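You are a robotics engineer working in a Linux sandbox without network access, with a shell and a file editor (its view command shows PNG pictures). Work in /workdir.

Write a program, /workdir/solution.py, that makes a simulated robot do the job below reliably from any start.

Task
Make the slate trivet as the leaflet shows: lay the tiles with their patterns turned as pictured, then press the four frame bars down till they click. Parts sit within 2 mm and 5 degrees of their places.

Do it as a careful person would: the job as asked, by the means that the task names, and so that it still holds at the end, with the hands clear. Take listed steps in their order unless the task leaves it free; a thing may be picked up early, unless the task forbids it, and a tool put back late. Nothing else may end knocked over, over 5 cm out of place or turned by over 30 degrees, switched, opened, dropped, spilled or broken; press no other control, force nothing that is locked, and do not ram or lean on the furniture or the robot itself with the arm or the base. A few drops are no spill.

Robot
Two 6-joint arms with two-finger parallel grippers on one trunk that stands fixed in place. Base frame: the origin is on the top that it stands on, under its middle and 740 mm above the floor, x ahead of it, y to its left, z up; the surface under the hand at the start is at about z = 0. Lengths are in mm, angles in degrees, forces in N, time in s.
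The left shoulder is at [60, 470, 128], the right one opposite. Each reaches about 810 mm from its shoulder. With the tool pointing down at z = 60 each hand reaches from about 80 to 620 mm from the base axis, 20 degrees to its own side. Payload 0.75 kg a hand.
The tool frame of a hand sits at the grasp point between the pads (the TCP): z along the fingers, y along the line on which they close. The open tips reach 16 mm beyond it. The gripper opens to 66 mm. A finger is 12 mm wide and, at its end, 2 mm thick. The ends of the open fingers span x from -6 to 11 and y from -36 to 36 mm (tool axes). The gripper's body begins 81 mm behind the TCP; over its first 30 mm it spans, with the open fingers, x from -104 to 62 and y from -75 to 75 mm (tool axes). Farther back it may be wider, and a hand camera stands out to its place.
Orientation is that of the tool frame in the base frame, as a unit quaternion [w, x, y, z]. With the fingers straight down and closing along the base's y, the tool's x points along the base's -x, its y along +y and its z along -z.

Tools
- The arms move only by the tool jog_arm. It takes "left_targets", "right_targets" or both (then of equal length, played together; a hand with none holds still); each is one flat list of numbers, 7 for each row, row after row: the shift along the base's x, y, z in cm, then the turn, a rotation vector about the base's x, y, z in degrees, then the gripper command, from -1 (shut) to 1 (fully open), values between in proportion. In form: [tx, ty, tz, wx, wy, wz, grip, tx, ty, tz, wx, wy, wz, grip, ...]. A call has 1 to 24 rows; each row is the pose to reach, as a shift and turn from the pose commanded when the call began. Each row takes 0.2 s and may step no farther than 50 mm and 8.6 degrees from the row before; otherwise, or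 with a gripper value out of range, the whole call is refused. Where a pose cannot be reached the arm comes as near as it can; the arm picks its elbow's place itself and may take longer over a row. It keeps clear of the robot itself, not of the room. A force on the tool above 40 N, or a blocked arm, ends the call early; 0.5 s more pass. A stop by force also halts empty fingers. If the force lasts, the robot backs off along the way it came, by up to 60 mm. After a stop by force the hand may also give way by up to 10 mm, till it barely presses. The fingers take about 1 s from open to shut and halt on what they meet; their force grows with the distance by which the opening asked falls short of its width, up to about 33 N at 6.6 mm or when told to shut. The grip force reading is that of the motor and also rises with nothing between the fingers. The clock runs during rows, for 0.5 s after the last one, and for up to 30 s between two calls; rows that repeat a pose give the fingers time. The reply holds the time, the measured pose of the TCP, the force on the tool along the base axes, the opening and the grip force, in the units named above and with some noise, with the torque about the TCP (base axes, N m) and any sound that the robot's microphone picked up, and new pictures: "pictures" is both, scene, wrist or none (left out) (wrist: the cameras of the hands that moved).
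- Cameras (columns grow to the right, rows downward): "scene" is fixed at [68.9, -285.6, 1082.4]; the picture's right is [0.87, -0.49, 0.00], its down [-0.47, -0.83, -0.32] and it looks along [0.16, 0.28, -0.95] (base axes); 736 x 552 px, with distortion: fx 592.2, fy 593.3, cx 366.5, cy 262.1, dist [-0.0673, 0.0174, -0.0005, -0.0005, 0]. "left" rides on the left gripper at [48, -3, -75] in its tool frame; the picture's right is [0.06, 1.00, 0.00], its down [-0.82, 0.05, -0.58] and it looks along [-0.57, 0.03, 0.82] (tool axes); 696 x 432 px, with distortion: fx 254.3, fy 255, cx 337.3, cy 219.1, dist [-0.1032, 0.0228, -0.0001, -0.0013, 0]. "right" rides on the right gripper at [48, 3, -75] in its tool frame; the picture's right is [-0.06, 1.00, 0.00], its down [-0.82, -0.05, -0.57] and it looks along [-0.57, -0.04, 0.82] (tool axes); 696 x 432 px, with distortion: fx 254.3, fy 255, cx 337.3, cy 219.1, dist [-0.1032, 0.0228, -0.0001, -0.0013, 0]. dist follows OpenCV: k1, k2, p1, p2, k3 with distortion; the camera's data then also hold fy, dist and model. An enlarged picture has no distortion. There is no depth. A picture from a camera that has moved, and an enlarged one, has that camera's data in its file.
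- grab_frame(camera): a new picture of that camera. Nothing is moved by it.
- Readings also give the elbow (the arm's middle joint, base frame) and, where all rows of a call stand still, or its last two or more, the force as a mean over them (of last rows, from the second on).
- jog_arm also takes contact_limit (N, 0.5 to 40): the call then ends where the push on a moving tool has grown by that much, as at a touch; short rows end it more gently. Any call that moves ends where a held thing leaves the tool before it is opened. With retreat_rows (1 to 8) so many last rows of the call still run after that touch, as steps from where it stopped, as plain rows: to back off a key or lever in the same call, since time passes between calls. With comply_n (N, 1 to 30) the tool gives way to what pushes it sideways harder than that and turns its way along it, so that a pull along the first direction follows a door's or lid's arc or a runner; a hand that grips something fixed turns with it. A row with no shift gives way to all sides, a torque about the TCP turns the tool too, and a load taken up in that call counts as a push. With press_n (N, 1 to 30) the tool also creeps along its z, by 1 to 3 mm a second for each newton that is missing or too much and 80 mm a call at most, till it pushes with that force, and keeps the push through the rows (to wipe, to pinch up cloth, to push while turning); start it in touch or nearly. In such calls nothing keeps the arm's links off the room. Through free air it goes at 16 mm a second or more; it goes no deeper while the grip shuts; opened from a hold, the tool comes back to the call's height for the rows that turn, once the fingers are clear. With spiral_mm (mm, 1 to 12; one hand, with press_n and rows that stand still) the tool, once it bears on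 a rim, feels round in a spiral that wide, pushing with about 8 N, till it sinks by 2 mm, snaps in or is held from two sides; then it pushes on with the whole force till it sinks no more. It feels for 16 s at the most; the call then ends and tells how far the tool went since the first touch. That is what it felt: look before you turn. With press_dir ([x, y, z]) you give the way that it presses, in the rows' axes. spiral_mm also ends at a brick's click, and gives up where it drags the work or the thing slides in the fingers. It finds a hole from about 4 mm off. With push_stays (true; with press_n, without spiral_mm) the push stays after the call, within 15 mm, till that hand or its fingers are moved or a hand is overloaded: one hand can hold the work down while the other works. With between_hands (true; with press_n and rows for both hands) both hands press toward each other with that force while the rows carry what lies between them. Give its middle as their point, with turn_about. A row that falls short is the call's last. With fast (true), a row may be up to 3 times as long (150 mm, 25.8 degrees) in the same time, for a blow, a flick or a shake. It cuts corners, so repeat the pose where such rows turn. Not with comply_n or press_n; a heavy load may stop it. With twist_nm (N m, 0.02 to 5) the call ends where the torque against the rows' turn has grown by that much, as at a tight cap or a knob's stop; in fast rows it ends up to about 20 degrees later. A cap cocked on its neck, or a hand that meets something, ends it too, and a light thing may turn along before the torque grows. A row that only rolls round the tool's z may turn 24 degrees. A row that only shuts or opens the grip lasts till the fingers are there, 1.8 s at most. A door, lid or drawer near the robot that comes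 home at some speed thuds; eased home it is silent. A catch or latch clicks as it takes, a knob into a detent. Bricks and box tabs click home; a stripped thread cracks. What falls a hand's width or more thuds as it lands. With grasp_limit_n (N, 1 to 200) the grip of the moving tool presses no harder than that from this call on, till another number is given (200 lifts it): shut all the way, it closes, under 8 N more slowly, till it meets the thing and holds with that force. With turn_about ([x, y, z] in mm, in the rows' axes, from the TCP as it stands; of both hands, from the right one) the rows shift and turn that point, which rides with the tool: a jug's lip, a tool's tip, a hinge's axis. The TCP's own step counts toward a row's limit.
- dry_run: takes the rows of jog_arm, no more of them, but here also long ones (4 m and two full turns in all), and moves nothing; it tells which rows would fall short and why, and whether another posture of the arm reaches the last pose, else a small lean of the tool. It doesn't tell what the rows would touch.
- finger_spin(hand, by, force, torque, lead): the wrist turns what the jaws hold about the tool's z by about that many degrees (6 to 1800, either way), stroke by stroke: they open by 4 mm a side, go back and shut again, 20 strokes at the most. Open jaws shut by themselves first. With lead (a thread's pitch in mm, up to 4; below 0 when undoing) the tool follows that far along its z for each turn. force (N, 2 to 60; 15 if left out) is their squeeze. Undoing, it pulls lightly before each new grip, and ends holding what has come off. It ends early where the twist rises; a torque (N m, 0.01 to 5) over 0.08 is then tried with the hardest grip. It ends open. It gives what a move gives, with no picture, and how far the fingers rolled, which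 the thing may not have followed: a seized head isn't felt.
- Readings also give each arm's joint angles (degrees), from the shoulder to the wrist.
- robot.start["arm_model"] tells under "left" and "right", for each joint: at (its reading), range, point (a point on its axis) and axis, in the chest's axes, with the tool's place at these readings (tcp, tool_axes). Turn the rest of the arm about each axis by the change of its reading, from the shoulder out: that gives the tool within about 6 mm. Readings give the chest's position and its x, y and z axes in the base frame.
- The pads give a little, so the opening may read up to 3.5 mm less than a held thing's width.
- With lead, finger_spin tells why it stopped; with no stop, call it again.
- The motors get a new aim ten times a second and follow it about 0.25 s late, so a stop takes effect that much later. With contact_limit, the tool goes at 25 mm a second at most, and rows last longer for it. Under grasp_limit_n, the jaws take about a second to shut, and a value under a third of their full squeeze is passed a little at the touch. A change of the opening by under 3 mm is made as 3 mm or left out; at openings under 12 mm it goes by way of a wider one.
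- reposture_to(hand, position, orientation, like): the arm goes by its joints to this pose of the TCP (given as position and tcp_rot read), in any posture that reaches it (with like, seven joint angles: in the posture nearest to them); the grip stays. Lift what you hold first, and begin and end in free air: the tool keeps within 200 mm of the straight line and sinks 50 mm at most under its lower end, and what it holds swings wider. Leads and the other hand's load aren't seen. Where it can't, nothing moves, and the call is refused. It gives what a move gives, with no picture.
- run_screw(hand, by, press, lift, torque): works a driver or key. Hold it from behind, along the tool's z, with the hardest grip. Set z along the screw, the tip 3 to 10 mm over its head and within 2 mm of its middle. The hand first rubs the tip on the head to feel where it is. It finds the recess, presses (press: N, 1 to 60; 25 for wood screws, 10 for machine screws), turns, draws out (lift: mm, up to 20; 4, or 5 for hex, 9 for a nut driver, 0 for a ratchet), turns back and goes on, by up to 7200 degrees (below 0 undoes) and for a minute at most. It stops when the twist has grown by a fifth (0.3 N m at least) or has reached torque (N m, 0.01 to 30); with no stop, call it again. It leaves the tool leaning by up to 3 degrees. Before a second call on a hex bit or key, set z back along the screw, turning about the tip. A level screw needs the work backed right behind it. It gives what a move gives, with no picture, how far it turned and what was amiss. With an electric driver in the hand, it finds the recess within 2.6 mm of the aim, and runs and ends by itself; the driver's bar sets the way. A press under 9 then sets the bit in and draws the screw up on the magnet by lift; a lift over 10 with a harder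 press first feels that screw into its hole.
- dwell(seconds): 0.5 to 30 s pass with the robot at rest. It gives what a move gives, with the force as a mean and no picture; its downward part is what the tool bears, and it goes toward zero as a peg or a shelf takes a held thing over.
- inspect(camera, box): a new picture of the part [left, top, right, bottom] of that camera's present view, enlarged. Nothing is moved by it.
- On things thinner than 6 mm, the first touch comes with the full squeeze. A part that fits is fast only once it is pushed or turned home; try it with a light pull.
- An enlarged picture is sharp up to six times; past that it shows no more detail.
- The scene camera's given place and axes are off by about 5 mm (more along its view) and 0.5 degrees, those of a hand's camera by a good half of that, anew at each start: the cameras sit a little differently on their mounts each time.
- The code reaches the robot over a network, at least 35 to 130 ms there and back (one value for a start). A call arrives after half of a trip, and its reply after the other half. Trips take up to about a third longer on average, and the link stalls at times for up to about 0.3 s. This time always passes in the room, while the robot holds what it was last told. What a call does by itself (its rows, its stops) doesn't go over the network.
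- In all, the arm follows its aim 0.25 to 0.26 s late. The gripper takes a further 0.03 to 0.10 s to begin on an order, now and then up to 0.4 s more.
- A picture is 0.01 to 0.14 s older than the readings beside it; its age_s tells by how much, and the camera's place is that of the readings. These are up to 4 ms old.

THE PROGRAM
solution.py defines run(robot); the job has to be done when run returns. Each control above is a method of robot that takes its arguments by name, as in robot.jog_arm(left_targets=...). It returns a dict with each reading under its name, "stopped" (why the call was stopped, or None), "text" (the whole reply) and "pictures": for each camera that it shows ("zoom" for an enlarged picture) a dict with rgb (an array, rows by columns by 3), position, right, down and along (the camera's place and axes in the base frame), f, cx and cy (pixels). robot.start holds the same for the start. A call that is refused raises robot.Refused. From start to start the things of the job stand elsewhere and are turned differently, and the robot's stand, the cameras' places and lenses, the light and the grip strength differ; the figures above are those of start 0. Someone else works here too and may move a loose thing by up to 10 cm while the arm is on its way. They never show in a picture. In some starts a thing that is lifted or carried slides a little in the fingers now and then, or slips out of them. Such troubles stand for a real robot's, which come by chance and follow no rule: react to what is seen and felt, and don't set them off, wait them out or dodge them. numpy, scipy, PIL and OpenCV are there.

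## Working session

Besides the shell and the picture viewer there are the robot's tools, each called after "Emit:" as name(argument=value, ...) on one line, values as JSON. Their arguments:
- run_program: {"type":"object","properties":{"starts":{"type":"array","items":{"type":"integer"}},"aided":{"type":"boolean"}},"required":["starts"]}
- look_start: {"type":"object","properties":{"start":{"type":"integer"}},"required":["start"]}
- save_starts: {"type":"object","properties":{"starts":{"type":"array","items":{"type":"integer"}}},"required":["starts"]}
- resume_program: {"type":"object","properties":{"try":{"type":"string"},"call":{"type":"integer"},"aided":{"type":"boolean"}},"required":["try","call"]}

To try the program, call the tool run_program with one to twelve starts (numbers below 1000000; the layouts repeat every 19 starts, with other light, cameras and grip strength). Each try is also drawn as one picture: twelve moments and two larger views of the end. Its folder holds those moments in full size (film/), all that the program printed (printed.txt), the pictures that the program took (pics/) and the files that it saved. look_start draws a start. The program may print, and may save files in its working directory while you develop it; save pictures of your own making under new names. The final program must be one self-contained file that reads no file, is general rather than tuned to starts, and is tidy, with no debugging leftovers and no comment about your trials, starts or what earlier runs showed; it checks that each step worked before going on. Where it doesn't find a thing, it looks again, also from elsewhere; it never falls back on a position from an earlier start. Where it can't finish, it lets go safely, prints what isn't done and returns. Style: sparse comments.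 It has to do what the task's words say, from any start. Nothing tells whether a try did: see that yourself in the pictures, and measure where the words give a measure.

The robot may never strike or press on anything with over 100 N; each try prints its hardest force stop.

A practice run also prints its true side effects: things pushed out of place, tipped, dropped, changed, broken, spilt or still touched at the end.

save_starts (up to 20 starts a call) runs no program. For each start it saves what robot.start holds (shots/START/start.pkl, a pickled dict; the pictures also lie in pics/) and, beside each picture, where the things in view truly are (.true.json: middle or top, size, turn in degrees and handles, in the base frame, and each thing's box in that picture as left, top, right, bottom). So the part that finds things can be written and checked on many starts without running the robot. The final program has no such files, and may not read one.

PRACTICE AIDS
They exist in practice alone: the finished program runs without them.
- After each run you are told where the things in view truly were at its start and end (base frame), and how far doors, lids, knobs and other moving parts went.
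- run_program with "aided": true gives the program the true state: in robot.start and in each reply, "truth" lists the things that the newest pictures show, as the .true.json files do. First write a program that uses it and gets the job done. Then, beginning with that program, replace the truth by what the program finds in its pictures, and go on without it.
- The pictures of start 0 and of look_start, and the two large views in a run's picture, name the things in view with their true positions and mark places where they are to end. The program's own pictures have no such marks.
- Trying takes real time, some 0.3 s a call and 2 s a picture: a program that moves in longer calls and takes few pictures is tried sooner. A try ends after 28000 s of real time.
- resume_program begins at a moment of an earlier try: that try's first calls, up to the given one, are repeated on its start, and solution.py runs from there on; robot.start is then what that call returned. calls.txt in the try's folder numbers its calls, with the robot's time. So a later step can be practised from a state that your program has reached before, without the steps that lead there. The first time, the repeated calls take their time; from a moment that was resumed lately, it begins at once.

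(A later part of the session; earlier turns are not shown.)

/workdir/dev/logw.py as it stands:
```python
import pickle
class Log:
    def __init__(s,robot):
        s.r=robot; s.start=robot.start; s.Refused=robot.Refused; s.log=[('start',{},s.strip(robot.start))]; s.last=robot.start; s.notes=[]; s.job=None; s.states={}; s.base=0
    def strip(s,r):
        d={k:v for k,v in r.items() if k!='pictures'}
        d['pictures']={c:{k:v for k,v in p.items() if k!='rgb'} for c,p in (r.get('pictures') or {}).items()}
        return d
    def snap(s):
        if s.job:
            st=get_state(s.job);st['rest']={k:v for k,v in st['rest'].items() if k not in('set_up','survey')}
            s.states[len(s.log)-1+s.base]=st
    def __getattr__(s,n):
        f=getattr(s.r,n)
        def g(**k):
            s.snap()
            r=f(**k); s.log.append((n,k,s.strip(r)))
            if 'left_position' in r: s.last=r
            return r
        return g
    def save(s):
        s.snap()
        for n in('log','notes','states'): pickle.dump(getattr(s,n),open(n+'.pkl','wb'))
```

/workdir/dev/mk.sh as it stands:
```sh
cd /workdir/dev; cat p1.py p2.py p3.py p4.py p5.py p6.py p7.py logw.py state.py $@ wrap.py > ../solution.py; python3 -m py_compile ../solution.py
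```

Emit:
run_program(starts=[116,117,118,119,120,121,122,123,124,125,126,127])

```text
start 116: the program ran to its end; ended at 1562 s after 764 calls; force stops 0; side effects: none; picture: runs/034_start116/film.png
truly, at the start (base frame, mm): corner tile middle [323.0, 230.0, 17.0], turned 2.0 degrees; rust tile middle [243.0, 312.0, 17.0], turned -93.0 degrees; rust tile middle [411.0, -284.0, 17.0], turned -86.0 degrees; corner tile middle [323.0, -130.0, 17.0], turned -92.0 degrees; gray tile middle [428.0, 317.0, 17.0], turned -111.0 degrees; half sun tile middle [403.0, -212.0, 17.0], turned -178.0 degrees; half sun tile middle [243.0, 230.0, 17.0], turned -89.0 degrees; gray tile middle [243.0, -130.0, 17.0], turned -93.0 degrees; corner tile middle [323.0, -212.0, 17.0], turned 88.0 degrees; rust tile middle [392.0, 232.0, 17.0], turned 112.0 degrees; rust tile middle [403.0, -130.0, 17.0], turned -91.0 degrees; corner tile middle [323.0, 312.0, 17.0], turned -86.0 degrees; long frame bar middle [118.0, 220.0, 6.0], turned 90.0 degrees; long frame bar middle [166.0, -120.0, 18.0], turned 93.0 degrees; short frame bar middle [392.0, 402.0, 18.0], turned -84.0 degrees; short frame bar middle [239.0, -313.0, 18.0], turned -110.0 degrees
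truly, at the end (base frame, mm): corner tile middle [280.0, 127.0, 27.0], turned -90.0 degrees; rust tile middle [281.0, 76.0, 27.0], turned -90.0 degrees; rust tile middle [382.0, 24.0, 27.0], turned 0.0 degrees; corner tile middle [280.0, -26.0, 27.0], turned 0.0 degrees; gray tile middle [332.0, 128.0, 27.0], turned -90.0 degrees; half sun tile middle [331.0, 25.0, 27.0], turned 90.0 degrees; half sun tile middle [332.0, 75.0, 27.0], turned -90.0 degrees; gray tile middle [331.0, -27.0, 27.0], turned -90.0 degrees; corner tile middle [382.0, -28.0, 27.0], turned 90.0 degrees; rust tile middle [383.0, 76.0, 27.0], turned 90.0 degrees; rust tile middle [280.0, 24.0, 27.0], turned -90.0 degrees; corner tile middle [383.0, 127.0, 27.0], turned -180.0 degrees; long frame bar middle [419.0, 49.0, 28.0], turned 90.0 degrees; long frame bar middle [244.0, 51.0, 28.0], turned 90.0 degrees; short frame bar middle [332.0, 163.0, 28.0], turned -90.0 degrees; short frame bar middle [331.0, -63.0, 28.0], turned -90.0 degrees

start 117: the program ran to its end; ended at 1552 s after 800 calls; force stops 0; side effects: none; picture: runs/034_start117/film.png
truly, at the start (base frame, mm): corner tile middle [323.0, 130.0, 17.0], turned 2.0 degrees; rust tile middle [243.0, 212.0, 17.0], turned -93.0 degrees; rust tile middle [457.0, -316.0, 13.0], turned -161.0 degrees; corner tile middle [339.0, -232.0, 17.0], turned 1.0 degrees; gray tile middle [403.0, 212.0, 17.0], turned -87.0 degrees; half sun tile middle [242.0, -217.0, 17.0], turned 36.0 degrees; half sun tile middle [243.0, 130.0, 17.0], turned -89.0 degrees; gray tile middle [270.0, -465.0, 5.0], turned -99.0 degrees; corner tile middle [448.0, -393.0, 16.0], turned 4.0 degrees; rust tile middle [431.0,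 145.0, 17.0], turned 77.0 degrees; rust tile middle [428.0, -241.0, 17.0], turned 12.0 degrees; corner tile middle [323.0, 212.0, 17.0], turned -86.0 degrees; long frame bar middle [173.0, 90.0, 18.0], turned -90.0 degrees; long frame bar middle [151.0, -200.0, 18.0], turned -91.0 degrees; short frame bar middle [392.0, 289.0, 18.0], turned 75.0 degrees; short frame bar middle [262.0, -385.0, 18.0], turned 88.0 degrees
truly, at the end (base frame, mm): corner tile middle [281.0, 28.0, 27.0], turned -90.0 degrees; rust tile middle [281.0, -22.0, 27.0], turned -90.0 degrees; rust tile middle [281.0, -74.0, 27.0], turned -90.0 degrees; corner tile middle [280.0, -125.0, 27.0], turned 0.0 degrees; gray tile middle [332.0, 29.0, 27.0], turned -90.0 degrees; half sun tile middle [332.0, -74.0, 27.0], turned 90.0 degrees; half sun tile middle [332.0, -22.0, 27.0], turned -90.0 degrees; gray tile middle [332.0, -126.0, 27.0], turned -90.0 degrees; corner tile middle [383.0, -126.0, 27.0], turned 90.0 degrees; rust tile middle [384.0, -23.0, 27.0], turned 0.0 degrees; rust tile middle [384.0, -74.0, 27.0], turned 0.0 degrees; corner tile middle [384.0, 29.0, 27.0], turned -180.0 degrees; long frame bar middle [245.0, -48.0, 28.0], turned -90.0 degrees; long frame bar middle [419.0, -49.0, 28.0], turned -90.0 degrees; short frame bar middle [332.0, 64.0, 28.0], turned 90.0 degrees; short frame bar middle [332.0, -162.0, 28.0], turned 90.0 degrees
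Setback: the right arm was stopped: stopped in row 20 (right hand): the held thing left the tool; the commanded pose is now the measured one.
Setback: the left arm was stopped: stopped in row 5 (left hand): the held thing left the tool; the commanded pose is now the measured one.
Setback: the left arm was stopped: stopped in row 12 (left hand): the held thing left the tool; the commanded pose is now the measured one.

start 118: the program ran to its end; ended at 1436 s after 730 calls; force stops 0; side effects: none; picture: runs/034_start118/film.png
truly, at the start (base frame, mm): corner tile middle [323.0, 180.0, 17.0], turned 2.0 degrees; rust tile middle [179.0, 5.0, 17.0], turned 18.0 degrees; rust tile middle [318.0, -404.0, 5.0], turned 93.0 degrees; corner tile middle [271.0, -329.0, 17.0], turned 174.0 degrees; gray tile middle [416.0, 252.0, 17.0], turned -6.0 degrees; half sun tile middle [423.0, -283.0, 17.0], turned 39.0 degrees; half sun tile middle [243.0, 180.0, 17.0], turned -89.0 degrees; gray tile middle [347.0, -171.0, 17.0], turned -4.0 degrees; corner tile middle [259.0, -253.0, 17.0], turned 116.0 degrees; rust tile middle [403.0, 180.0, 17.0], turned -88.0 degrees; rust tile middle [420.0, -183.0, 17.0], turned -110.0 degrees; corner tile middle [239.0, 295.0, 17.0], turned -24.0 degrees; long frame bar middle [161.0, 233.0, 18.0], turned -86.0 degrees; long frame bar middle [137.0, -151.0, 17.0], turned 65.0 degrees; short frame bar middle [372.0, 337.0, 18.0], turned -108.0 degrees; short frame bar middle [420.0, -341.0, 18.0], turned -90.0 degrees
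truly, at the end (base frame, mm): corner tile middle [279.0, 76.0, 27.0], turned -90.0 degrees; rust tile middle [279.0, 26.0, 27.0], turned 0.0 degrees; rust tile middle [280.0, -27.0, 27.0], turned 90.0 degrees; corner tile middle [280.0, -77.0, 27.0], turned 0.0 degrees; gray tile middle [330.0, 77.0, 27.0], turned 0.0 degrees; half sun tile middle [331.0, -26.0, 27.0], turned 90.0 degrees; half sun tile middle [330.0, 25.0, 27.0], turned -90.0 degrees; gray tile middle [331.0, -77.0, 27.0], turned -1.0 degrees; corner tile middle [383.0, -77.0, 27.0], turned 90.0 degrees; rust tile middle [382.0, 26.0, 27.0], turned -90.0 degrees; rust tile middle [382.0, -26.0, 27.0], turned -90.0 degrees; corner tile middle [381.0, 77.0, 27.0], turned -179.0 degrees; long frame bar middle [418.0, 0.0, 28.0], turned 90.0 degrees; long frame bar middle [243.0, -1.0, 28.0], turned 90.0 degrees; short frame bar middle [330.0, 113.0, 28.0], turned -90.0 degrees; short frame bar middle [331.0, -113.0, 28.0], turned -90.0 degrees

start 119: the program ran to its end; ended at 1423 s after 759 calls; force stops 0; side effects: none; picture: runs/034_start119/film.png
truly, at the start (base frame, mm): corner tile middle [323.0, 130.0, 17.0], turned 2.0 degrees; rust tile middle [243.0, 212.0, 17.0], turned -93.0 degrees; rust tile middle [339.0, -440.0, 12.0], turned -29.0 degrees; corner tile middle [323.0, -230.0, 17.0], turned -92.0 degrees; gray tile middle [403.0, 212.0, 17.0], turned -87.0 degrees; half sun tile middle [471.0, -309.0, 11.0], turned 169.0 degrees; half sun tile middle [243.0, 130.0, 17.0], turned -89.0 degrees; gray tile middle [243.0, -230.0, 17.0], turned -93.0 degrees; corner tile middle [387.0, -318.0, 17.0], turned 107.0 degrees; rust tile middle [405.0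, 111.0, 17.0], turned 96.0 degrees; rust tile middle [402.0, -250.0, 17.0], turned 180.0 degrees; corner tile middle [323.0, 212.0, 17.0], turned -86.0 degrees; long frame bar middle [173.0, 90.0, 18.0], turned -90.0 degrees; long frame bar middle [173.0, -190.0, 18.0], turned -90.0 degrees; short frame bar middle [226.0, 296.0, 18.0], turned 62.0 degrees; short frame bar middle [325.0, -385.0, 18.0], turned -90.0 degrees
truly, at the end (base frame, mm): corner tile middle [281.0, 27.0, 27.0], turned -90.0 degrees; rust tile middle [281.0, -24.0, 27.0], turned -90.0 degrees; rust tile middle [280.0, -76.0, 27.0], turned 0.0 degrees; corner tile middle [279.0, -127.0, 27.0], turned 0.0 degrees; gray tile middle [332.0, 27.0, 27.0], turned -90.0 degrees; half sun tile middle [332.0, -76.0, 27.0], turned 90.0 degrees; half sun tile middle [331.0, -25.0, 27.0], turned -90.0 degrees; gray tile middle [330.0, -127.0, 27.0], turned -90.0 degrees; corner tile middle [382.0, -128.0, 27.0], turned 90.0 degrees; rust tile middle [383.0, -25.0, 27.0], turned 90.0 degrees; rust tile middle [382.0, -76.0, 27.0], turned 180.0 degrees; corner tile middle [383.0, 26.0, 27.0], turned 180.0 degrees; long frame bar middle [244.0, -50.0, 28.0], turned -90.0 degrees; long frame bar middle [419.0, -51.0, 28.0], turned -90.0 degrees; short frame bar middle [332.0, 63.0, 28.0], turned 90.0 degrees; short frame bar middle [331.0, -163.0, 28.0], turned -90.0 degrees

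start 120: the program ran to its end; ended at 1680 s after 857 calls; force stops 0; side effects: none; picture: runs/034_start120/film.png
truly, at the start (base frame, mm): corner tile middle [373.0, 230.0, 17.0], turned 2.0 degrees; rust tile middle [172.0, 305.0, 11.0], turned -95.0 degrees; rust tile middle [293.0, -212.0, 17.0], turned -88.0 degrees; corner tile middle [488.0, -195.0, 17.0], turned 79.0 degrees; gray tile middle [453.0, 312.0, 17.0], turned -87.0 degrees; half sun tile middle [492.0, -307.0, 17.0], turned -9.0 degrees; half sun tile middle [198.0, 89.0, 17.0], turned 142.0 degrees; gray tile middle [293.0, -130.0, 17.0], turned -93.0 degrees; corner tile middle [366.0, -163.0, 17.0], turned 11.0 degrees; rust tile middle [482.0, 246.0, 17.0], turned 91.0 degrees; rust tile middle [453.0, -130.0, 17.0], turned -91.0 degrees; corner tile middle [352.0, 306.0, 17.0], turned -117.0 degrees; long frame bar middle [242.0, 344.0, 18.0], turned 89.0 degrees; long frame bar middle [181.0, -141.0, 8.0], turned -90.0 degrees; short frame bar middle [365.0, 425.0, 16.0], turned -39.0 degrees; short frame bar middle [389.0, -383.0, 8.0], turned 133.0 degrees
truly, at the end (base frame, mm): corner tile middle [331.0, 128.0, 27.0], turned -91.0 degrees; rust tile middle [331.0, 76.0, 27.0], turned -90.0 degrees; rust tile middle [434.0, 25.0, 27.0], turned -90.0 degrees; corner tile middle [434.0, -27.0, 27.0], turned 90.0 degrees; gray tile middle [382.0, 128.0, 27.0], turned -90.0 degrees; half sun tile middle [383.0, 76.0, 27.0], turned -90.0 degrees; half sun tile middle [382.0, 25.0, 27.0], turned 90.0 degrees; gray tile middle [383.0, -26.0, 27.0], turned -90.0 degrees; corner tile middle [331.0, -26.0, 27.0], turned 0.0 degrees; rust tile middle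 [434.0, 76.0, 27.0], turned 90.0 degrees; rust tile middle [332.0, 25.0, 27.0], turned -90.0 degrees; corner tile middle [433.0, 128.0, 27.0], turned -180.0 degrees; long frame bar middle [295.0, 51.0, 28.0], turned 90.0 degrees; long frame bar middle [470.0, 51.0, 28.0], turned -90.0 degrees; short frame bar middle [382.0, 164.0, 28.0], turned -90.0 degrees; short frame bar middle [383.0, -62.0, 28.0], turned -90.0 degrees
Setback: a laid tile is not to be seen.
Setback: a laid tile is not to be seen.
Setback: a laid tile is not to be seen.
Setback: a laid tile is not to be seen.
Setback: a laid tile is not to be seen.
Setback: a laid tile is not to be seen.
Setback: a laid tile is not to be seen.
Setback: a laid tile is not to be seen.
Setback: a laid tile is not to be seen.
Setback: a laid tile is not to be seen.
Setback: a laid tile is not to be seen.
Setback: a laid tile is not to be seen.
Not done: the corner tile at [ 52. -78.] is not known to be home.

start 121: the program ran to its end; ended at 1579 s after 805 calls; force stops 0; side effects: none; picture: runs/034_start121/film.png
truly, at the start (base frame, mm): corner tile middle [373.0, 280.0, 17.0], turned 2.0 degrees; rust tile middle [172.0, 293.0, 11.0], turned 174.0 degrees; rust tile middle [293.0, -162.0, 17.0], turned -88.0 degrees; corner tile middle [346.0, -303.0, 5.0], turned 10.0 degrees; gray tile middle [453.0, 362.0, 17.0], turned -87.0 degrees; half sun tile middle [507.0, -161.0, 13.0], turned -7.0 degrees; half sun tile middle [295.0, 360.0, 17.0], turned 8.0 degrees; gray tile middle [325.0, -83.0, 17.0], turned -3.0 degrees; corner tile middle [373.0, -162.0, 17.0], turned 88.0 degrees; rust tile middle [453.0, 280.0, 17.0], turned -88.0 degrees; rust tile middle [436.0,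 -115.0, 17.0], turned -174.0 degrees; corner tile middle [373.0, 362.0, 17.0], turned -86.0 degrees; long frame bar middle [223.0, 240.0, 18.0], turned -90.0 degrees; long frame bar middle [237.0, -103.0, 18.0], turned -94.0 degrees; short frame bar middle [394.0, 469.0, 17.0], turned 133.0 degrees; short frame bar middle [375.0, -235.0, 18.0], turned -90.0 degrees
truly, at the end (base frame, mm): corner tile middle [331.0, 178.0, 27.0], turned -90.0 degrees; rust tile middle [330.0, 126.0, 27.0], turned 180.0 degrees; rust tile middle [330.0, 76.0, 27.0], turned -90.0 degrees; corner tile middle [434.0, 24.0, 27.0], turned 90.0 degrees; gray tile middle [382.0, 178.0, 27.0], turned -90.0 degrees; half sun tile middle [382.0, 76.0, 27.0], turned 90.0 degrees; half sun tile middle [382.0, 126.0, 27.0], turned -90.0 degrees; gray tile middle [381.0, 24.0, 27.0], turned -90.0 degrees; corner tile middle [331.0, 25.0, 27.0], turned 0.0 degrees; rust tile middle [433.0, 127.0, 27.0], turned -90.0 degrees; rust tile middle [433.0, 75.0, 27.0], turned 180.0 degrees; corner tile middle [433.0, 178.0, 27.0], turned -180.0 degrees; long frame bar middle [469.0, 101.0, 28.0], turned -90.0 degrees; long frame bar middle [295.0, 101.0, 28.0], turned -90.0 degrees; short frame bar middle [382.0, 214.0, 28.0], turned 90.0 degrees; short frame bar middle [382.0, -12.0, 28.0], turned -90.0 degrees
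Setback: the left arm was stopped: stopped in row 6 (left hand): the held thing left the tool; the commanded pose is now the measured one.
Setback: the right arm was stopped: stopped in row 5 (right hand): the held thing left the tool; the commanded pose is now the measured one.

start 122: the program ran to its end; ended at 1401 s after 722 calls; force stops 0; side effects: none; picture: runs/034_start122/film.png
truly, at the start (base frame, mm): corner tile middle [373.0, 180.0, 17.0], turned 2.0 degrees; rust tile middle [299.0, 242.0, 17.0], turned 26.0 degrees; rust tile middle [344.0, -394.0, 5.0], turned 12.0 degrees; corner tile middle [373.0, -180.0, 17.0], turned -92.0 degrees; gray tile middle [453.0, 262.0, 17.0], turned -87.0 degrees; half sun tile middle [461.0, -289.0, 17.0], turned 96.0 degrees; half sun tile middle [243.0, 121.0, 17.0], turned 14.0 degrees; gray tile middle [293.0, -208.0, 17.0], turned -24.0 degrees; corner tile middle [373.0, -262.0, 17.0], turned 88.0 degrees; rust tile middle [477.0, 173.0, 17.0], turned -89.0 degrees; rust tile middle [482.0, -208.0, 17.0], turned -75.0 degrees; corner tile middle [373.0, 262.0, 17.0], turned -86.0 degrees; long frame bar middle [206.0, 289.0, 18.0], turned -101.0 degrees; long frame bar middle [178.0, -217.0, 6.0], turned -86.0 degrees; short frame bar middle [397.0, 354.0, 18.0], turned -81.0 degrees; short frame bar middle [451.0, -394.0, 14.0], turned 46.0 degrees
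truly, at the end (base frame, mm): corner tile middle [331.0, 77.0, 27.0], turned -90.0 degrees; rust tile middle [330.0, 25.0, 27.0], turned 0.0 degrees; rust tile middle [329.0, -26.0, 27.0], turned 0.0 degrees; corner tile middle [329.0, -76.0, 27.0], turned 0.0 degrees; gray tile middle [381.0, 77.0, 27.0], turned -90.0 degrees; half sun tile middle [381.0, -25.0, 27.0], turned 90.0 degrees; half sun tile middle [382.0, 25.0, 27.0], turned -90.0 degrees; gray tile middle [380.0, -77.0, 27.0], turned 0.0 degrees; corner tile middle [432.0, -77.0, 27.0], turned 89.0 degrees; rust tile middle [433.0, 25.0, 27.0], turned -90.0 degrees; rust tile middle [433.0, -26.0, 27.0], turned 0.0 degrees; corner tile middle [433.0, 76.0, 27.0], turned 180.0 degrees; long frame bar middle [294.0, 0.0, 28.0], turned -90.0 degrees; long frame bar middle [469.0, -1.0, 28.0], turned 90.0 degrees; short frame bar middle [382.0, 113.0, 28.0], turned -90.0 degrees; short frame bar middle [381.0, -113.0, 28.0], turned 89.0 degrees
Setback: the fingers did not get down beside the part.

start 123: the program ran to its end; ended at 1720 s after 869 calls; force stops 0; side effects: none; picture: runs/034_start123/film.png
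truly, at the start (base frame, mm): corner tile middle [373.0, 230.0, 17.0], turned 2.0 degrees; rust tile middle [349.0, 301.0, 17.0], turned -138.0 degrees; rust tile middle [347.0, -209.0, 17.0], turned 130.0 degrees; corner tile middle [308.0, -116.0, 17.0], turned -25.0 degrees; gray tile middle [478.0, 301.0, 17.0], turned -160.0 degrees; half sun tile middle [505.0, -258.0, 14.0], turned -114.0 degrees; half sun tile middle [293.0, 230.0, 17.0], turned -89.0 degrees; gray tile middle [474.0, -335.0, 12.0], turned -174.0 degrees; corner tile middle [364.0, -379.0, 5.0], turned -66.0 degrees; rust tile middle [453.0, 230.0, 17.0], turned -88.0 degrees; rust tile middle [482.0, -135.0, 17.0], turned -53.0 degrees; corner tile middle [216.0, 350.0, 17.0], turned 94.0 degrees; long frame bar middle [223.0, 190.0, 18.0], turned -90.0 degrees; long frame bar middle [198.0, -175.0, 18.0], turned 109.0 degrees; short frame bar middle [441.0, 432.0, 15.0], turned 120.0 degrees; short frame bar middle [375.0, -285.0, 18.0], turned -90.0 degrees
truly, at the end (base frame, mm): corner tile middle [329.0, 126.0, 27.0], turned -90.0 degrees; rust tile middle [330.0, 75.0, 27.0], turned -180.0 degrees; rust tile middle [329.0, 24.0, 27.0], turned 90.0 degrees; corner tile middle [330.0, -27.0, 27.0], turned 0.0 degrees; gray tile middle [381.0, 127.0, 27.0], turned -90.0 degrees; half sun tile middle [381.0, 24.0, 27.0], turned 90.0 degrees; half sun tile middle [381.0, 76.0, 27.0], turned -90.0 degrees; gray tile middle [381.0, -28.0, 27.0], turned -180.0 degrees; corner tile middle [433.0, -28.0, 27.0], turned 90.0 degrees; rust tile middle [432.0, 75.0, 27.0], turned -90.0 degrees; rust tile middle [432.0, 25.0, 27.0], turned 0.0 degrees; corner tile middle [432.0, 127.0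, 27.0], turned -179.0 degrees; long frame bar middle [468.0, 50.0, 28.0], turned -90.0 degrees; long frame bar middle [294.0, 49.0, 28.0], turned 90.0 degrees; short frame bar middle [380.0, 163.0, 28.0], turned 90.0 degrees; short frame bar middle [381.0, -63.0, 28.0], turned -90.0 degrees
Setback: the left arm was stopped: stopped in row 10 (left hand): the held thing left the tool; the commanded pose is now the measured one.
Setback: there is no clear way.
Setback: the right arm was stopped: stopped in row 6 (right hand): the held thing left the tool; the commanded pose is now the measured one.
Setback: the right arm was stopped: stopped in row 6 (right hand): the held thing left the tool; the commanded pose is now the measured one.

start 124: the program ran to its end; ended at 1342 s after 697 calls; force stops 0; side effects: none; picture: runs/034_start124/film.png
truly, at the start (base frame, mm): corner tile middle [358.0, 163.0, 17.0], turned 84.0 degrees; rust tile middle [293.0, 262.0, 17.0], turned -93.0 degrees; rust tile middle [293.0, -403.0, 5.0], turned -53.0 degrees; corner tile middle [366.0, -193.0, 17.0], turned 88.0 degrees; gray tile middle [219.0, 319.0, 17.0], turned -4.0 degrees; half sun tile middle [508.0, -349.0, 13.0], turned -102.0 degrees; half sun tile middle [293.0, 180.0, 17.0], turned -89.0 degrees; gray tile middle [293.0, -180.0, 17.0], turned -93.0 degrees; corner tile middle [414.0, -259.0, 17.0], turned -179.0 degrees; rust tile middle [453.0, 180.0, 17.0], turned -88.0 degrees; rust tile middle [320.0, -267.0, 17.0], turned 89.0 degrees; corner tile middle [368.0, 291.0, 17.0], turned 44.0 degrees; long frame bar middle [223.0, 140.0, 18.0], turned -90.0 degrees; long frame bar middle [203.0, -114.0, 18.0], turned 69.0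 degrees; short frame bar middle [475.0, 377.0, 16.0], turned 155.0 degrees; short frame bar middle [375.0, -335.0, 18.0], turned -90.0 degrees
truly, at the end (base frame, mm): corner tile middle [331.0, 77.0, 27.0], turned -90.0 degrees; rust tile middle [331.0, 25.0, 27.0], turned -90.0 degrees; rust tile middle [434.0, -26.0, 27.0], turned -90.0 degrees; corner tile middle [433.0, -77.0, 27.0], turned 90.0 degrees; gray tile middle [382.0, 77.0, 27.0], turned 0.0 degrees; half sun tile middle [382.0, -26.0, 27.0], turned 89.0 degrees; half sun tile middle [382.0, 25.0, 27.0], turned -90.0 degrees; gray tile middle [382.0, -77.0, 27.0], turned -90.0 degrees; corner tile middle [330.0, -77.0, 27.0], turned 0.0 degrees; rust tile middle [433.0, 25.0, 27.0], turned -90.0 degrees; rust tile middle [331.0, -26.0, 27.0], turned 90.0 degrees; corner tile middle [433.0, 76.0, 27.0], turned 180.0 degrees; long frame bar middle [295.0, 0.0, 28.0], turned -90.0 degrees; long frame bar middle [469.0, 0.0, 28.0], turned 90.0 degrees; short frame bar middle [382.0, 113.0, 28.0], turned 90.0 degrees; short frame bar middle [382.0, -113.0, 28.0], turned -90.0 degrees

start 125: the program ran to its end; ended at 1597 s after 851 calls; force stops 0; side effects: none; picture: runs/034_start125/film.png
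truly, at the start (base frame, mm): corner tile middle [373.0, 180.0, 17.0], turned 2.0 degrees; rust tile middle [202.0, 300.0, 17.0], turned 177.0 degrees; rust tile middle [360.0, -271.0, 17.0], turned -13.0 degrees; corner tile middle [402.0, -194.0, 17.0], turned 93.0 degrees; gray tile middle [453.0, 262.0, 17.0], turned -87.0 degrees; half sun tile middle [480.0, -261.0, 17.0], turned 113.0 degrees; half sun tile middle [286.0, 259.0, 17.0], turned -158.0 degrees; gray tile middle [300.0, -397.0, 5.0], turned 75.0 degrees; corner tile middle [432.0, -391.0, 11.0], turned 18.0 degrees; rust tile middle [498.0, 185.0, 16.0], turned 176.0 degrees; rust tile middle [477.0, -184.0, 17.0], turned -127.0 degrees; corner tile middle [373.0, 262.0, 17.0], turned -86.0 degrees; long frame bar middle [223.0, 140.0, 18.0], turned -90.0 degrees; long frame bar middle [190.0, -143.0, 16.0], turned -98.0 degrees; short frame bar middle [466.0, 374.0, 16.0], turned 55.0 degrees; short frame bar middle [375.0, -335.0, 18.0], turned -90.0 degrees
truly, at the end (base frame, mm): corner tile middle [331.0, 76.0, 27.0], turned -90.0 degrees; rust tile middle [331.0, 25.0, 27.0], turned -180.0 degrees; rust tile middle [331.0, -26.0, 27.0], turned 0.0 degrees; corner tile middle [434.0, -78.0, 27.0], turned 90.0 degrees; gray tile middle [381.0, 76.0, 27.0], turned -90.0 degrees; half sun tile middle [381.0, -26.0, 27.0], turned 91.0 degrees; half sun tile middle [382.0, 25.0, 27.0], turned -90.0 degrees; gray tile middle [382.0, -77.0, 27.0], turned 89.0 degrees; corner tile middle [331.0, -77.0, 27.0], turned 0.0 degrees; rust tile middle [433.0, 25.0, 27.0], turned 180.0 degrees; rust tile middle [433.0, -26.0, 27.0], turned -90.0 degrees; corner tile middle [433.0, 77.0, 27.0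], turned -179.0 degrees; long frame bar middle [469.0, 0.0, 28.0], turned -90.0 degrees; long frame bar middle [294.0, 0.0, 28.0], turned -90.0 degrees; short frame bar middle [381.0, 113.0, 28.0], turned 90.0 degrees; short frame bar middle [382.0, -113.0, 28.0], turned -90.0 degrees
Setback: a laid bar is not to be seen.

start 126: the program ran to its end; ended at 1652 s after 841 calls; force stops 0; side effects: none; picture: runs/034_start126/film.png
truly, at the start (base frame, mm): corner tile middle [323.0, 230.0, 17.0], turned 2.0 degrees; rust tile middle [235.0, 352.0, 17.0], turned 58.0 degrees; rust tile middle [291.0, -228.0, 17.0], turned 153.0 degrees; corner tile middle [262.0, -356.0, 5.0], turned 153.0 degrees; gray tile middle [407.0, 343.0, 17.0], turned 49.0 degrees; half sun tile middle [339.0, -122.0, 17.0], turned -115.0 degrees; half sun tile middle [243.0, 230.0, 17.0], turned -89.0 degrees; gray tile middle [243.0, -130.0, 17.0], turned -93.0 degrees; corner tile middle [341.0, -347.0, 11.0], turned -46.0 degrees; rust tile middle [403.0, 230.0, 17.0], turned -88.0 degrees; rust tile middle [438.0, -137.0, 17.0], turned -144.0 degrees; corner tile middle [323.0, 312.0, 17.0], turned -86.0 degrees; long frame bar middle [173.0, 190.0, 18.0], turned -90.0 degrees; long frame bar middle [114.0, -115.0, 8.0], turned -84.0 degrees; short frame bar middle [407.0, 438.0, 8.0], turned 77.0 degrees; short frame bar middle [325.0, -285.0, 18.0], turned -90.0 degrees
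truly, at the end (base frame, mm): corner tile middle [281.0, 125.0, 27.0], turned -90.0 degrees; rust tile middle [281.0, 75.0, 27.0], turned 90.0 degrees; rust tile middle [281.0, 23.0, 27.0], turned 180.0 degrees; corner tile middle [384.0, -28.0, 27.0], turned 90.0 degrees; gray tile middle [331.0, 126.0, 27.0], turned 90.0 degrees; half sun tile middle [332.0, 23.0, 27.0], turned 89.0 degrees; half sun tile middle [332.0, 74.0, 27.0], turned -90.0 degrees; gray tile middle [331.0, -29.0, 27.0], turned -90.0 degrees; corner tile middle [281.0, -28.0, 27.0], turned 0.0 degrees; rust tile middle [383.0, 74.0, 27.0], turned -90.0 degrees; rust tile middle [383.0, 23.0, 27.0], turned -90.0 degrees; corner tile middle [383.0, 126.0, 27.0], turned -180.0 degrees; long frame bar middle [245.0, 49.0, 28.0], turned -90.0 degrees; long frame bar middle [419.0, 49.0, 28.0], turned -90.0 degrees; short frame bar middle [332.0, 162.0, 28.0], turned -90.0 degrees; short frame bar middle [332.0, -64.0, 28.0], turned -90.0 degrees
Setback: the right arm was stopped: stopped in row 6 (right hand): the held thing left the tool; the commanded pose is now the measured one.
Setback: the left arm was stopped: stopped in row 6 (left hand): the held thing left the tool; the commanded pose is now the measured one.
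Setback: the left arm was stopped: stopped in row 5 (left hand): the held thing left the tool; the commanded pose is now the measured one.
Setback: the left arm was stopped: stopped in row 6 (left hand): the held thing left the tool; the commanded pose is now the measured one.
Setback: the right arm was stopped: stopped in row 11 (right hand): the held thing left the tool; the commanded pose is now the measured one.

start 127: the program ran to its end; ended at 1922 s after 971 calls; force stops 0; side effects: none; picture: runs/034_start127/film.png
truly, at the start (base frame, mm): corner tile middle [135.0, -20.0, 17.0], turned -160.0 degrees; rust tile middle [73.0, 224.0, 11.0], turned -172.0 degrees; rust tile middle [205.0, -227.0, 17.0], turned 171.0 degrees; corner tile middle [283.0, -352.0, 5.0], turned 155.0 degrees; gray tile middle [389.0, 311.0, 17.0], turned -131.0 degrees; half sun tile middle [410.0, -281.0, 13.0], turned 10.0 degrees; half sun tile middle [288.0, 243.0, 17.0], turned -103.0 degrees; gray tile middle [228.0, -124.0, 17.0], turned 106.0 degrees; corner tile middle [278.0, -227.0, 17.0], turned -74.0 degrees; rust tile middle [390.0, 219.0, 17.0], turned 123.0 degrees; rust tile middle [360.0, -207.0, 17.0], turned 41.0 degrees; corner tile middle [170.0, 258.0, 17.0], turned 176.0 degrees; long frame bar middle [112.0, 323.0, 18.0], turned 0.0 degrees; long frame bar middle [76.0, 4.0, 6.0], turned -90.0 degrees; short frame bar middle [303.0, 432.0, 16.0], turned 140.0 degrees; short frame bar middle [275.0, -285.0, 18.0], turned -90.0 degrees
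truly, at the end (base frame, mm): corner tile middle [333.0, -27.0, 27.0], turned 90.0 degrees; rust tile middle [230.0, 76.0, 27.0], turned 180.0 degrees; rust tile middle [205.0, -227.0, 17.0], turned 171.0 degrees; corner tile middle [231.0, 127.0, 27.0], turned -90.0 degrees; gray tile middle [282.0, 127.0, 27.0], turned -180.0 degrees; half sun tile middle [282.0, 25.0, 27.0], turned 90.0 degrees; half sun tile middle [282.0, 76.0, 27.0], turned -90.0 degrees; gray tile middle [282.0, -27.0, 27.0], turned 90.0 degrees; corner tile middle [230.0, -27.0, 27.0], turned 0.0 degrees; rust tile middle [333.0, 75.0, 27.0], turned 90.0 degrees; rust tile middle [231.0, 24.0, 27.0], turned 90.0 degrees; corner tile middle [333.0, 127.0, 27.0], turned 180.0 degrees; long frame bar middle [194.0, 50.0, 28.0], turned -90.0 degrees; long frame bar middle [369.0, 50.0, 28.0], turned -90.0 degrees; short frame bar middle [282.0, 163.0, 28.0], turned 90.0 degrees; short frame bar middle [281.0, -63.0, 28.0], turned -90.0 degrees
Setback: a laid tile is not to be seen.
Setback: a laid tile is not to be seen.
Setback: a pose is out of reach.
Not done: the rust tile at [ 52. -26.] is not known to be home.
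```

View /workdir/runs/034_start127/film.png

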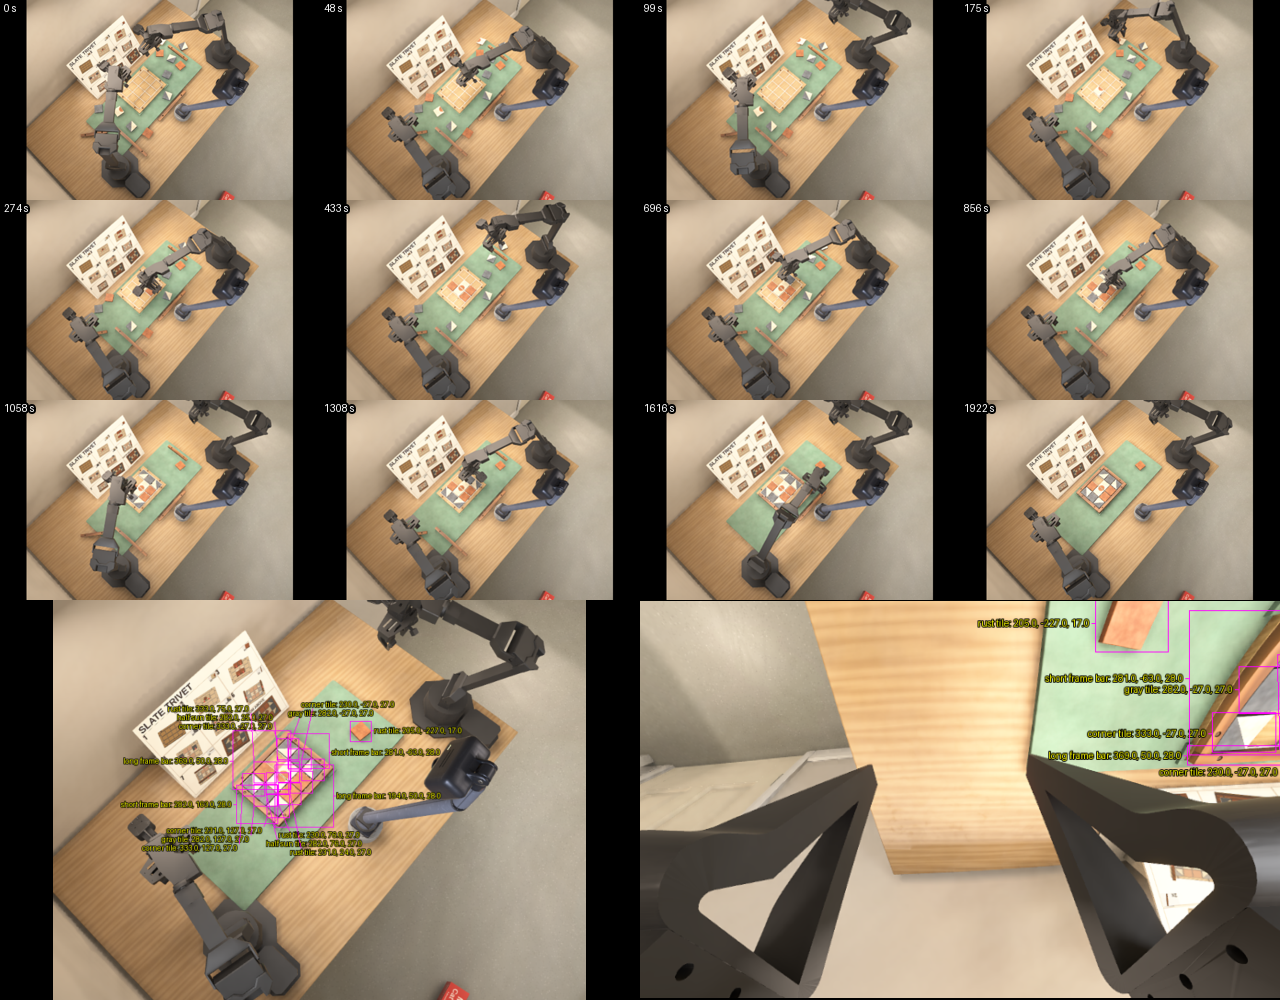

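```bash
cd /workdir/dev; cat p5.py; sh mk.sh
```

```text
# ---------------------------------------------------------------- finding things

def spot_base(view):
    """The wooden base amid the green mat, in the frame of the view's pose; None if unseen."""
    xs, ys = np.arange(0, 660, 3.0), np.arange(-450, 450, 3.0)
    rgb, seen = view.flat(xs, ys, -TABLE_TOP)
    redness = view.tones(rgb)[..., 0]
    green = (np.clip(1 + (np.percentile(redness[seen], 8) - redness) / 0.15, -1, 1) * seen).astype(np.float32)
    grid = np.stack([*np.meshgrid(*[np.arange(-60, 61) * 3.0] * 2, indexing="ij"), np.zeros((121, 121))], -1)
    best, place = 0.6, None
    for yaw in range(-12, 13, 3):
        beyond = (abs(apply(pose(-Z * yaw), grid)[..., :2]) - BASE / 2).max(-1)
        ring, rim = (beyond > 0) & (beyond < 20), (beyond < 0) & (beyond > -20)
        score = cv2.filter2D(green, -1, (ring / ring.sum() - rim / rim.sum()).astype(np.float32))
        i, j = np.unravel_index(score.argmax(), score.shape)
        if score[i, j] > best:
            best, place = score[i, j], pose(Z * yaw, (xs[i], ys[j], -TABLE_TOP))
    return place


def count_pockets(view, base):
    """The best among a fit of the bare base and those a pocket off, where its grid fits fairly well too."""
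    fits = [fit(view, base.T @ shifted(x, y), base_edges, (0.7, 0.7, 0.7, 2.5, 2.5, 2.5), tries=60)
            for x, y in itertools.product((0, -PITCH, PITCH), repeat=2)]
    return max(fits, key=lambda found: found.score * found.support ** 3)


class Part:
    """A tile or a bar. A sun's half disc lies at its +x, a corner's cream at its +x +y."""

    def __init__(self, kind, T, score=0.0):
        self.kind, self.T, self.score = kind, T, score
        self.place, self.nudged = None, False
        self.face, self.top = None, None  # a bar's grain as last seen, and before it was first lifted

    @property
    def size(self):
        return SIZES[self.kind]

    def box(self):
        return self.T, self.size

    def roll(self):
        """How a bar lies turned about its length: 0, +-90 on its side, or +-180 upside down."""
        return 90 * round(np.degrees(np.arctan2(self.T[2, 1], self.T[2, 2])) / 90) * (self.kind in HOLES)

    def width(self, in_hand):
        return abs(np.round(in_hand[1, :3])) @ self.size


def white_balance(views):
    """The gains that give the mat round the base its own green in these views."""
    xs, ys = np.arange(-140, 101, 4.0), np.arange(-180, 181, 4.0)
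    beside = (abs(xs)[:, None] > BASE[0] / 2 + 14) | (abs(ys) > BASE[1] / 2 + 14)
    flats = [(view, *view.flat(xs, ys, MAT_TOP)) for view in views]
    tone = np.vstack([view.tones(rgb[seen & beside]) for view, rgb, seen in flats])[:, :2]
    redness, yellowness = np.median(tone[tone[:, 0] <= np.percentile(tone[:, 0], 10) + 0.07], 0) - MAT_TONE
    return np.exp([-redness, 0, yellowness])


def read_pattern(view, T):
    """The kind of the tile at T, and T turned to match its pattern; None if it is no tile."""
    x, y = (a.ravel() for a in np.meshgrid(*[np.linspace(-20, 20, 17)] * 2))
    best, result = 1.0, None
    for quarter in range(4):
        turned = T @ pose(Z * 90 * quarter)
        uv = view.pixels(apply(inv(view.pose) @ turned, np.stack([x, y, 0 * x + TILE[2] / 2], 1)))
        tone, seen = view.tones(view.colours(uv)), view.shows(uv)
        disc = np.hypot(x - 23, y)
        for kind, one, other, channel, least in (("corner", x + y > 4, x + y < -4, 2, 0.15),
                                                 ("sun", disc < 12, disc > 21, 0, 0.14)):
            one, other = tone[one & seen], tone[other & seen]
            if len(one) < 8 or len(other) < 8:
                continue
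            contrast = (np.percentile(one[:, channel], 15) - np.percentile(other[:, channel], 85)) / least
            if contrast > best and abs(np.median(other[:, 0]) - 0.02) < 0.17:
                best, result = contrast, (kind, turned)
    if result or seen.sum() < 60:
        return result
    low, high = np.percentile(tone[seen], (8, 92), axis=0)
    if low[0] > 0.26 or low[0] > max(0.15, high[1]):
        return "rust", T
    if low[0] > -0.16 and high[0] < 0.13 and high[1] < 0.07 and high[2] - low[2] < 0.85 and low[2] > 3.9:
        return "gray", T
    return None


def read_grain(view, bar):
    """The streaks of the wood on a bar's upper face; zero where the view does not show them."""
    along = np.arange(0.5, bar.size[0] / 2 - 2)
    along = along[abs(along - HOLES[bar.kind]) > 7]
    grid = np.stack(np.meshgrid(np.r_[-along[::-1], along], np.linspace(-5.5, 5.5, 12), bar.size[2] / 2), -1)[:, :, 0]
    uv = view.pixels(apply(inv(view.pose) @ bar.T, grid))
    red, seen = np.log(view.colours(uv)[..., 0] + 8), view.shows(uv).all(0)
    return (cv2.GaussianBlur((red - red.mean(0)) * seen, (0, 0), 3, sigmaY=0.7) * seen).ravel()


def likeness(grain, other):
    return max(unit(grain * (turned != 0)) @ unit(turned * (grain != 0)) for turned in (other, other[::-1]))


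def recognise(view, kind, T):
    """What the colours say of a part fitted at T: its kind and pose, or None."""
    if kind not in HOLES:
        return read_pattern(view, T)
    if (abs(T[:2, 3]) < BASE / 2 + 5).all():  # the base's pale rim and its pegs have a bar's edges
        spine = apply(T, np.linspace(-X, X, 25) * HOLES[kind]) + Z * SIZES[kind][2] / 2
        uv = view.pixels(apply(inv(view.pose), spine))
        tone = view.tones(view.colours(uv))[view.shows(uv)]
        if T[2, 3] < 1 or T[2, 3] < 12 and len(tone) and np.median(tone[:, 0] - tone[:, 1] / 2) < 0.085:
            return None
    return kind, T


def measure(view, kind, T, doubt, others=(), tries=150):
    """Fits a part near the world pose T; the result is a world pose too."""
    into = inv(view.pose)
    found = fit(view, into @ T, lambda eye: part_edges(kind, eye), doubt,
                boxes=[(into @ other.T, other.size) for other in others], tries=tries)
    found.T = view.pose @ found.T
    return found


def off_the_mat(xy):
    return np.r_[xy - np.clip(xy, MAT[0] + 14, MAT[1] - 14), 0]


def resting_poses(kind, xy, yaw):
    """The ways in which a part seen at xy may lie: flat, on its side, or over the mat's or base's edge."""
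    size, flat, outside = SIZES[kind], pose(Z * yaw, (*xy, 0)), off_the_mat(xy)
    floors = [MAT_TOP] * int(length(outside) < 26) + [TABLE_TOP] * int(length(outside) > 16)
    if (abs(xy) < BASE / 2 + 10).all():
        floors = [0.0, TILE[2]]
    poses = [shifted(z=z + size[2] / 2) @ flat for z in floors]
    if kind in HOLES:
        poses += [shifted(z=z + size[1] / 2) @ flat @ pose(X * 90) for z in floors]
    if 0 < length(outside) < (85 if kind in HOLES else 50):
        hinge = unit(np.cross(Z, outside))
        turns = [hinge * 14, hinge * 26]
        if kind in HOLES:
            along, across = flat[:3, 0], flat[:3, 1]
            turns = [across * np.sign(across @ hinge) * a + along * np.sign(along @ hinge) * b
                     for a, b in ((7, 0), (4, 14), (2, 30))]
        poses += [about((*xy, MAT_TOP + 2), turn) @ shifted(z=MAT_TOP + 2) @ flat for turn in turns]
    beside = np.r_[xy - np.clip(xy, 15 - BASE / 2, BASE / 2 - 15), 0]
    if kind not in HOLES and 0 < length(beside) < 45:
        poses += [about((*xy, z), unit(np.cross(Z, beside)) * angle) @ shifted(z=z) @ flat
                  for angle, z in ((16, 1), (32, 7), (48, 11))]
    return poses


def bar_guesses(xy, yaw, seen):
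    """The bars of which a red streak of the length seen may be a piece."""
    guesses = []
    for kind in HOLES:
        rest = (SIZES[kind][0] - seen) / 2
        if rest > -20:
            shifts = (-rest, rest) if rest > 9 else (0,)
            guesses += [(kind, xy + along * pose(Z * yaw)[:2, 0], yaw) for along in shifts]
    return guesses


def identify(view, guesses, others=(), spread=4.0):
    """The part that the view shows, given guesses (kind, xy, yaw) at it; or None."""
    best = None
    for kind, xy, yaw in guesses:
        doubt = (8, 3, 2, spread * 1.5, spread, spread) if kind in HOLES else (5, 5, 6, spread, spread, 3)
        for T in resting_poses(kind, xy, yaw):
            found = measure(view, kind, T, doubt, others)
            found = measure(view, kind, found.T, np.multiply(doubt, 0.5), others, 40)
            named, score = recognise(view, kind, found.T), found.score * found.support ** 3
            if named and found.support > 0.7 and found.pieces > 14 and TABLE_TOP - 4 < found.T[2, 3] < 35:
                if score > (best.score if best else 10):
                    best = Part(*named, score)
    if best and best.kind in PATTERNS:
        best.T = measure(view, best.kind, best.T, (3, 3, 2, 1.5, 1.5, 4), others, 40).T
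    # A bar clicks only the right way up; one that has rolled off the mat has its top facing outward.
    if best and best.T[:3, 2] @ (off_the_mat(best.T[:2, 3]) if best.roll() % 180 else Z) < 0:
        best.T = best.T @ pose(X * 180)
    return best


def is_new(view, part, known):
    """Whether the part is other than the known ones; a picture tells little along its line of sight."""
    sight = unit(part.T[:3, 3] - view.pose[:3, 3])
    for other in known:
        between = part.T[:3, 3] - other.T[:3, 3]
        if length(np.cross(sight, between) if other.kind == part.kind else between) < 8:
            return False
    return True


def off_limits(points, robot):
    """Where, on the table, the leaflet and the robot's own feet stand."""
    own = apply(inv(robot), points)[..., :2]
    return ((length(own) < 58) | (length(abs(own) - (60, 470)) < 112) | (own[..., 0] < 20)
            | (abs(own[..., 1]) > 580) | (points[..., 0] > 230)
            | (points[..., 0] > 146) & (abs(points[..., 1]) < 225))


def typical(tone, expected, within):
    near = tone[abs(tone[:, 0] - expected[0]) < within, :2]
    return np.median(near, 0) if len(near) > 300 else np.asarray(expected)


def proposals(views, robot, known=()):
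    """Where colours that are neither mat nor wood hint at parts: a list of guesses for each."""
    step, level = 1.5, -4.0
    xs, ys = np.arange(-400, 240, step), np.arange(-660, 660, step)
    grid = np.stack([*np.meshgrid(xs, ys, indexing="ij"), np.full((len(xs), len(ys)), level)], -1)
    free = ~off_limits(grid, robot)
    on_mat = ((grid[..., :2] > MAT[0]) & (grid[..., :2] < MAT[1])).all(-1)
    green = (cv2.erode(on_mat.astype(np.uint8), np.ones((17, 17))) > 0) & (abs(grid[..., :2]) > BASE / 2 + 14).any(-1)
    best = np.full(free.shape, 0.55)
    odd, red = np.zeros((2, *free.shape), np.uint8)
    for view in views:
        rgb, seen = view.flat(xs, ys, level)
        tone = view.tones(rgb)
        wood = typical(tone[~on_mat & free & seen], (0.19, 0.32), 0.1)
        mat = typical(tone[green & seen], wood - (0.37, 0.14), 0.1)
        redness, yellowness = tone[..., 0] - wood[0], tone[..., 1] - wood[1]
        reddish = (redness > 0) & (redness - 0.5 * yellowness > 0.075) | green & (redness > -0.04)
        pale = (tone[..., 0] > mat[0] + 0.075) & (green | (redness + 0.5 * yellowness < -0.14))
        steep = -unit(grid - view.pose[:3, 3])[..., 2] * (seen & free)
        use = steep > best
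        best[use], red[use], odd[use] = steep[use], reddish[use], (reddish | pale)[use]
    for part in known:
        outline = (apply(part.T, CORNERS * (part.size + 3))[:, 1::-1] - (ys[0], xs[0])) / step
        for mask in (odd, red):
            cv2.fillConvexPoly(mask, cv2.convexHull(np.rint(outline).astype(np.int32)), 0)

    def disc(diameter):
        return cv2.getStructuringElement(cv2.MORPH_ELLIPSE, (int(diameter / step) | 1,) * 2)

    def world(column, row):
        return np.array([xs[0] + row * step, ys[0] + column * step])

    odd = cv2.morphologyEx(cv2.morphologyEx(odd, cv2.MORPH_CLOSE, disc(4)), cv2.MORPH_OPEN, disc(8))
    filled = cv2.filter2D(odd.astype(np.float32), -1, disc(56) / disc(56).sum())
    filled *= cv2.filter2D(odd.astype(np.float32), -1, disc(34) / disc(34).sum()) > 0.85
    smooth = cv2.GaussianBlur(odd.astype(np.float32), (0, 0), 2)
    slope = cv2.Sobel(smooth, -1, 0, 1) + 1j * cv2.Sobel(smooth, -1, 1, 0)
    hints, thin = [], red & odd
    while filled.max() > 0.55 and len(hints) < 30:
        row, column = np.unravel_index(filled.argmax(), filled.shape)
        near = slope[max(row - 22, 0):row + 23, max(column - 22, 0):column + 23]
        hints.append([("rust", world(column, row), np.degrees(np.angle((near ** 4).sum())) / 4)])
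        cv2.circle(filled, (int(column), int(row)), int(38 / step), 0, -1)
    thin &= 1 - cv2.dilate(cv2.morphologyEx(odd, cv2.MORPH_OPEN, disc(36)), disc(18))
    thin = cv2.morphologyEx(thin, cv2.MORPH_CLOSE, disc(12))
    for contour in cv2.findContours(thin, cv2.RETR_EXTERNAL, cv2.CHAIN_APPROX_NONE)[0]:
        middle, (a, b), angle = cv2.minAreaRect(contour)
        reach, yaw = max(a, b) * step, 90 - angle if a > b else -angle
        if reach > 90:
            hints.append(bar_guesses(world(*middle), yaw, min(reach, SIZES["long"][0])))
        elif 24 < reach < 44:  # the half disc of a sun whose cream looks like the table
            hints += [[("rust", world(*middle) + s * 14.5 * pose(Z * yaw)[:2, 1], yaw)] for s in (-1, 1)]
    proposals.dbg = (odd, thin, best)  # DEV
    return hints


def parts_in(views, robot, known=()):
    """All parts, besides the known ones, that these views show."""
    parts = []
    for guesses in proposals(views, robot, known):
        outline = np.vstack([apply(pose(Z * yaw, (*xy, -4)), CORNERS * SIZES[kind] * scale)
                             for kind, xy, yaw in guesses for scale in (0.4, 0.8, 1.2)])

        def worth(view):
            share = view.shows(view.pixels(apply(inv(view.pose), outline))).mean()
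            return share and 4 * share + unit(view.pose[:3, 3] - outline.mean(0))[2]

        for view in sorted(filter(worth, views), key=worth, reverse=True)[:2]:
            part = identify(view, guesses, known)
            if part and is_new(view, part, [*parts, *known]):
                parts.append(part)
            if part:
                break
    return parts


def part_on_trivet(view, kind, known):
    """A part of this kind that lies astray on the trivet, where colours tell little; or None."""
    model, yaws = (kind, range(0, 180, 15)) if kind in HOLES else ("rust", range(0, 90, 18))
    fits = [measure(view, model, pose(Z * yaw, (x, y, 13)), (5, 5, 5, 6, 6, 4), tries=24)
            for x, y, yaw in itertools.product(range(-100, 101, 20), range(-120, 121, 20), yaws)]
    fits = [found for found in fits if all(length(found.T[:3, 3] - other.T[:3, 3]) > 7 for other in known)]
    for found in sorted(fits, key=lambda found: -found.score)[:8]:
        part = identify(view, [(model, found.T[:2, 3], heading(found.T))], known, 2.0)
        if part and part.kind == kind and is_new(view, part, known):
            return part
    return None
```

```bash
cd /workdir/runs/034_start127; python3 - <<'E'
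import json,glob,re
from PIL import Image,ImageDraw
calls=[l.split() for l in open('calls.txt')]
ins=[(int(c[0]),float(c[1])) for c in calls if c[3] in('inspect','grab_frame')]
fs=[f for f in sorted(glob.glob('pics/*.png')) if not f.startswith('pics/000')]
print(len(ins),len(fs))
sel=[(f,i) for f,i in zip(fs,ins) if 300<i[1]<720]
print(len(sel))
sel=sel[:56]
W=Image.new('RGB',(8*240,7*150))
for k,(f,i) in enumerate(sel):
    im=Image.open(f).resize((240,150));ImageDraw.Draw(im).text((3,3),f'{f[5:8]} {i[1]:.0f}s',fill=(0,0,255));W.paste(im,(k%8*240,k//8*150))
W.save('/workdir/tmp/s127.png')
E
```

```text
291 291
81
```

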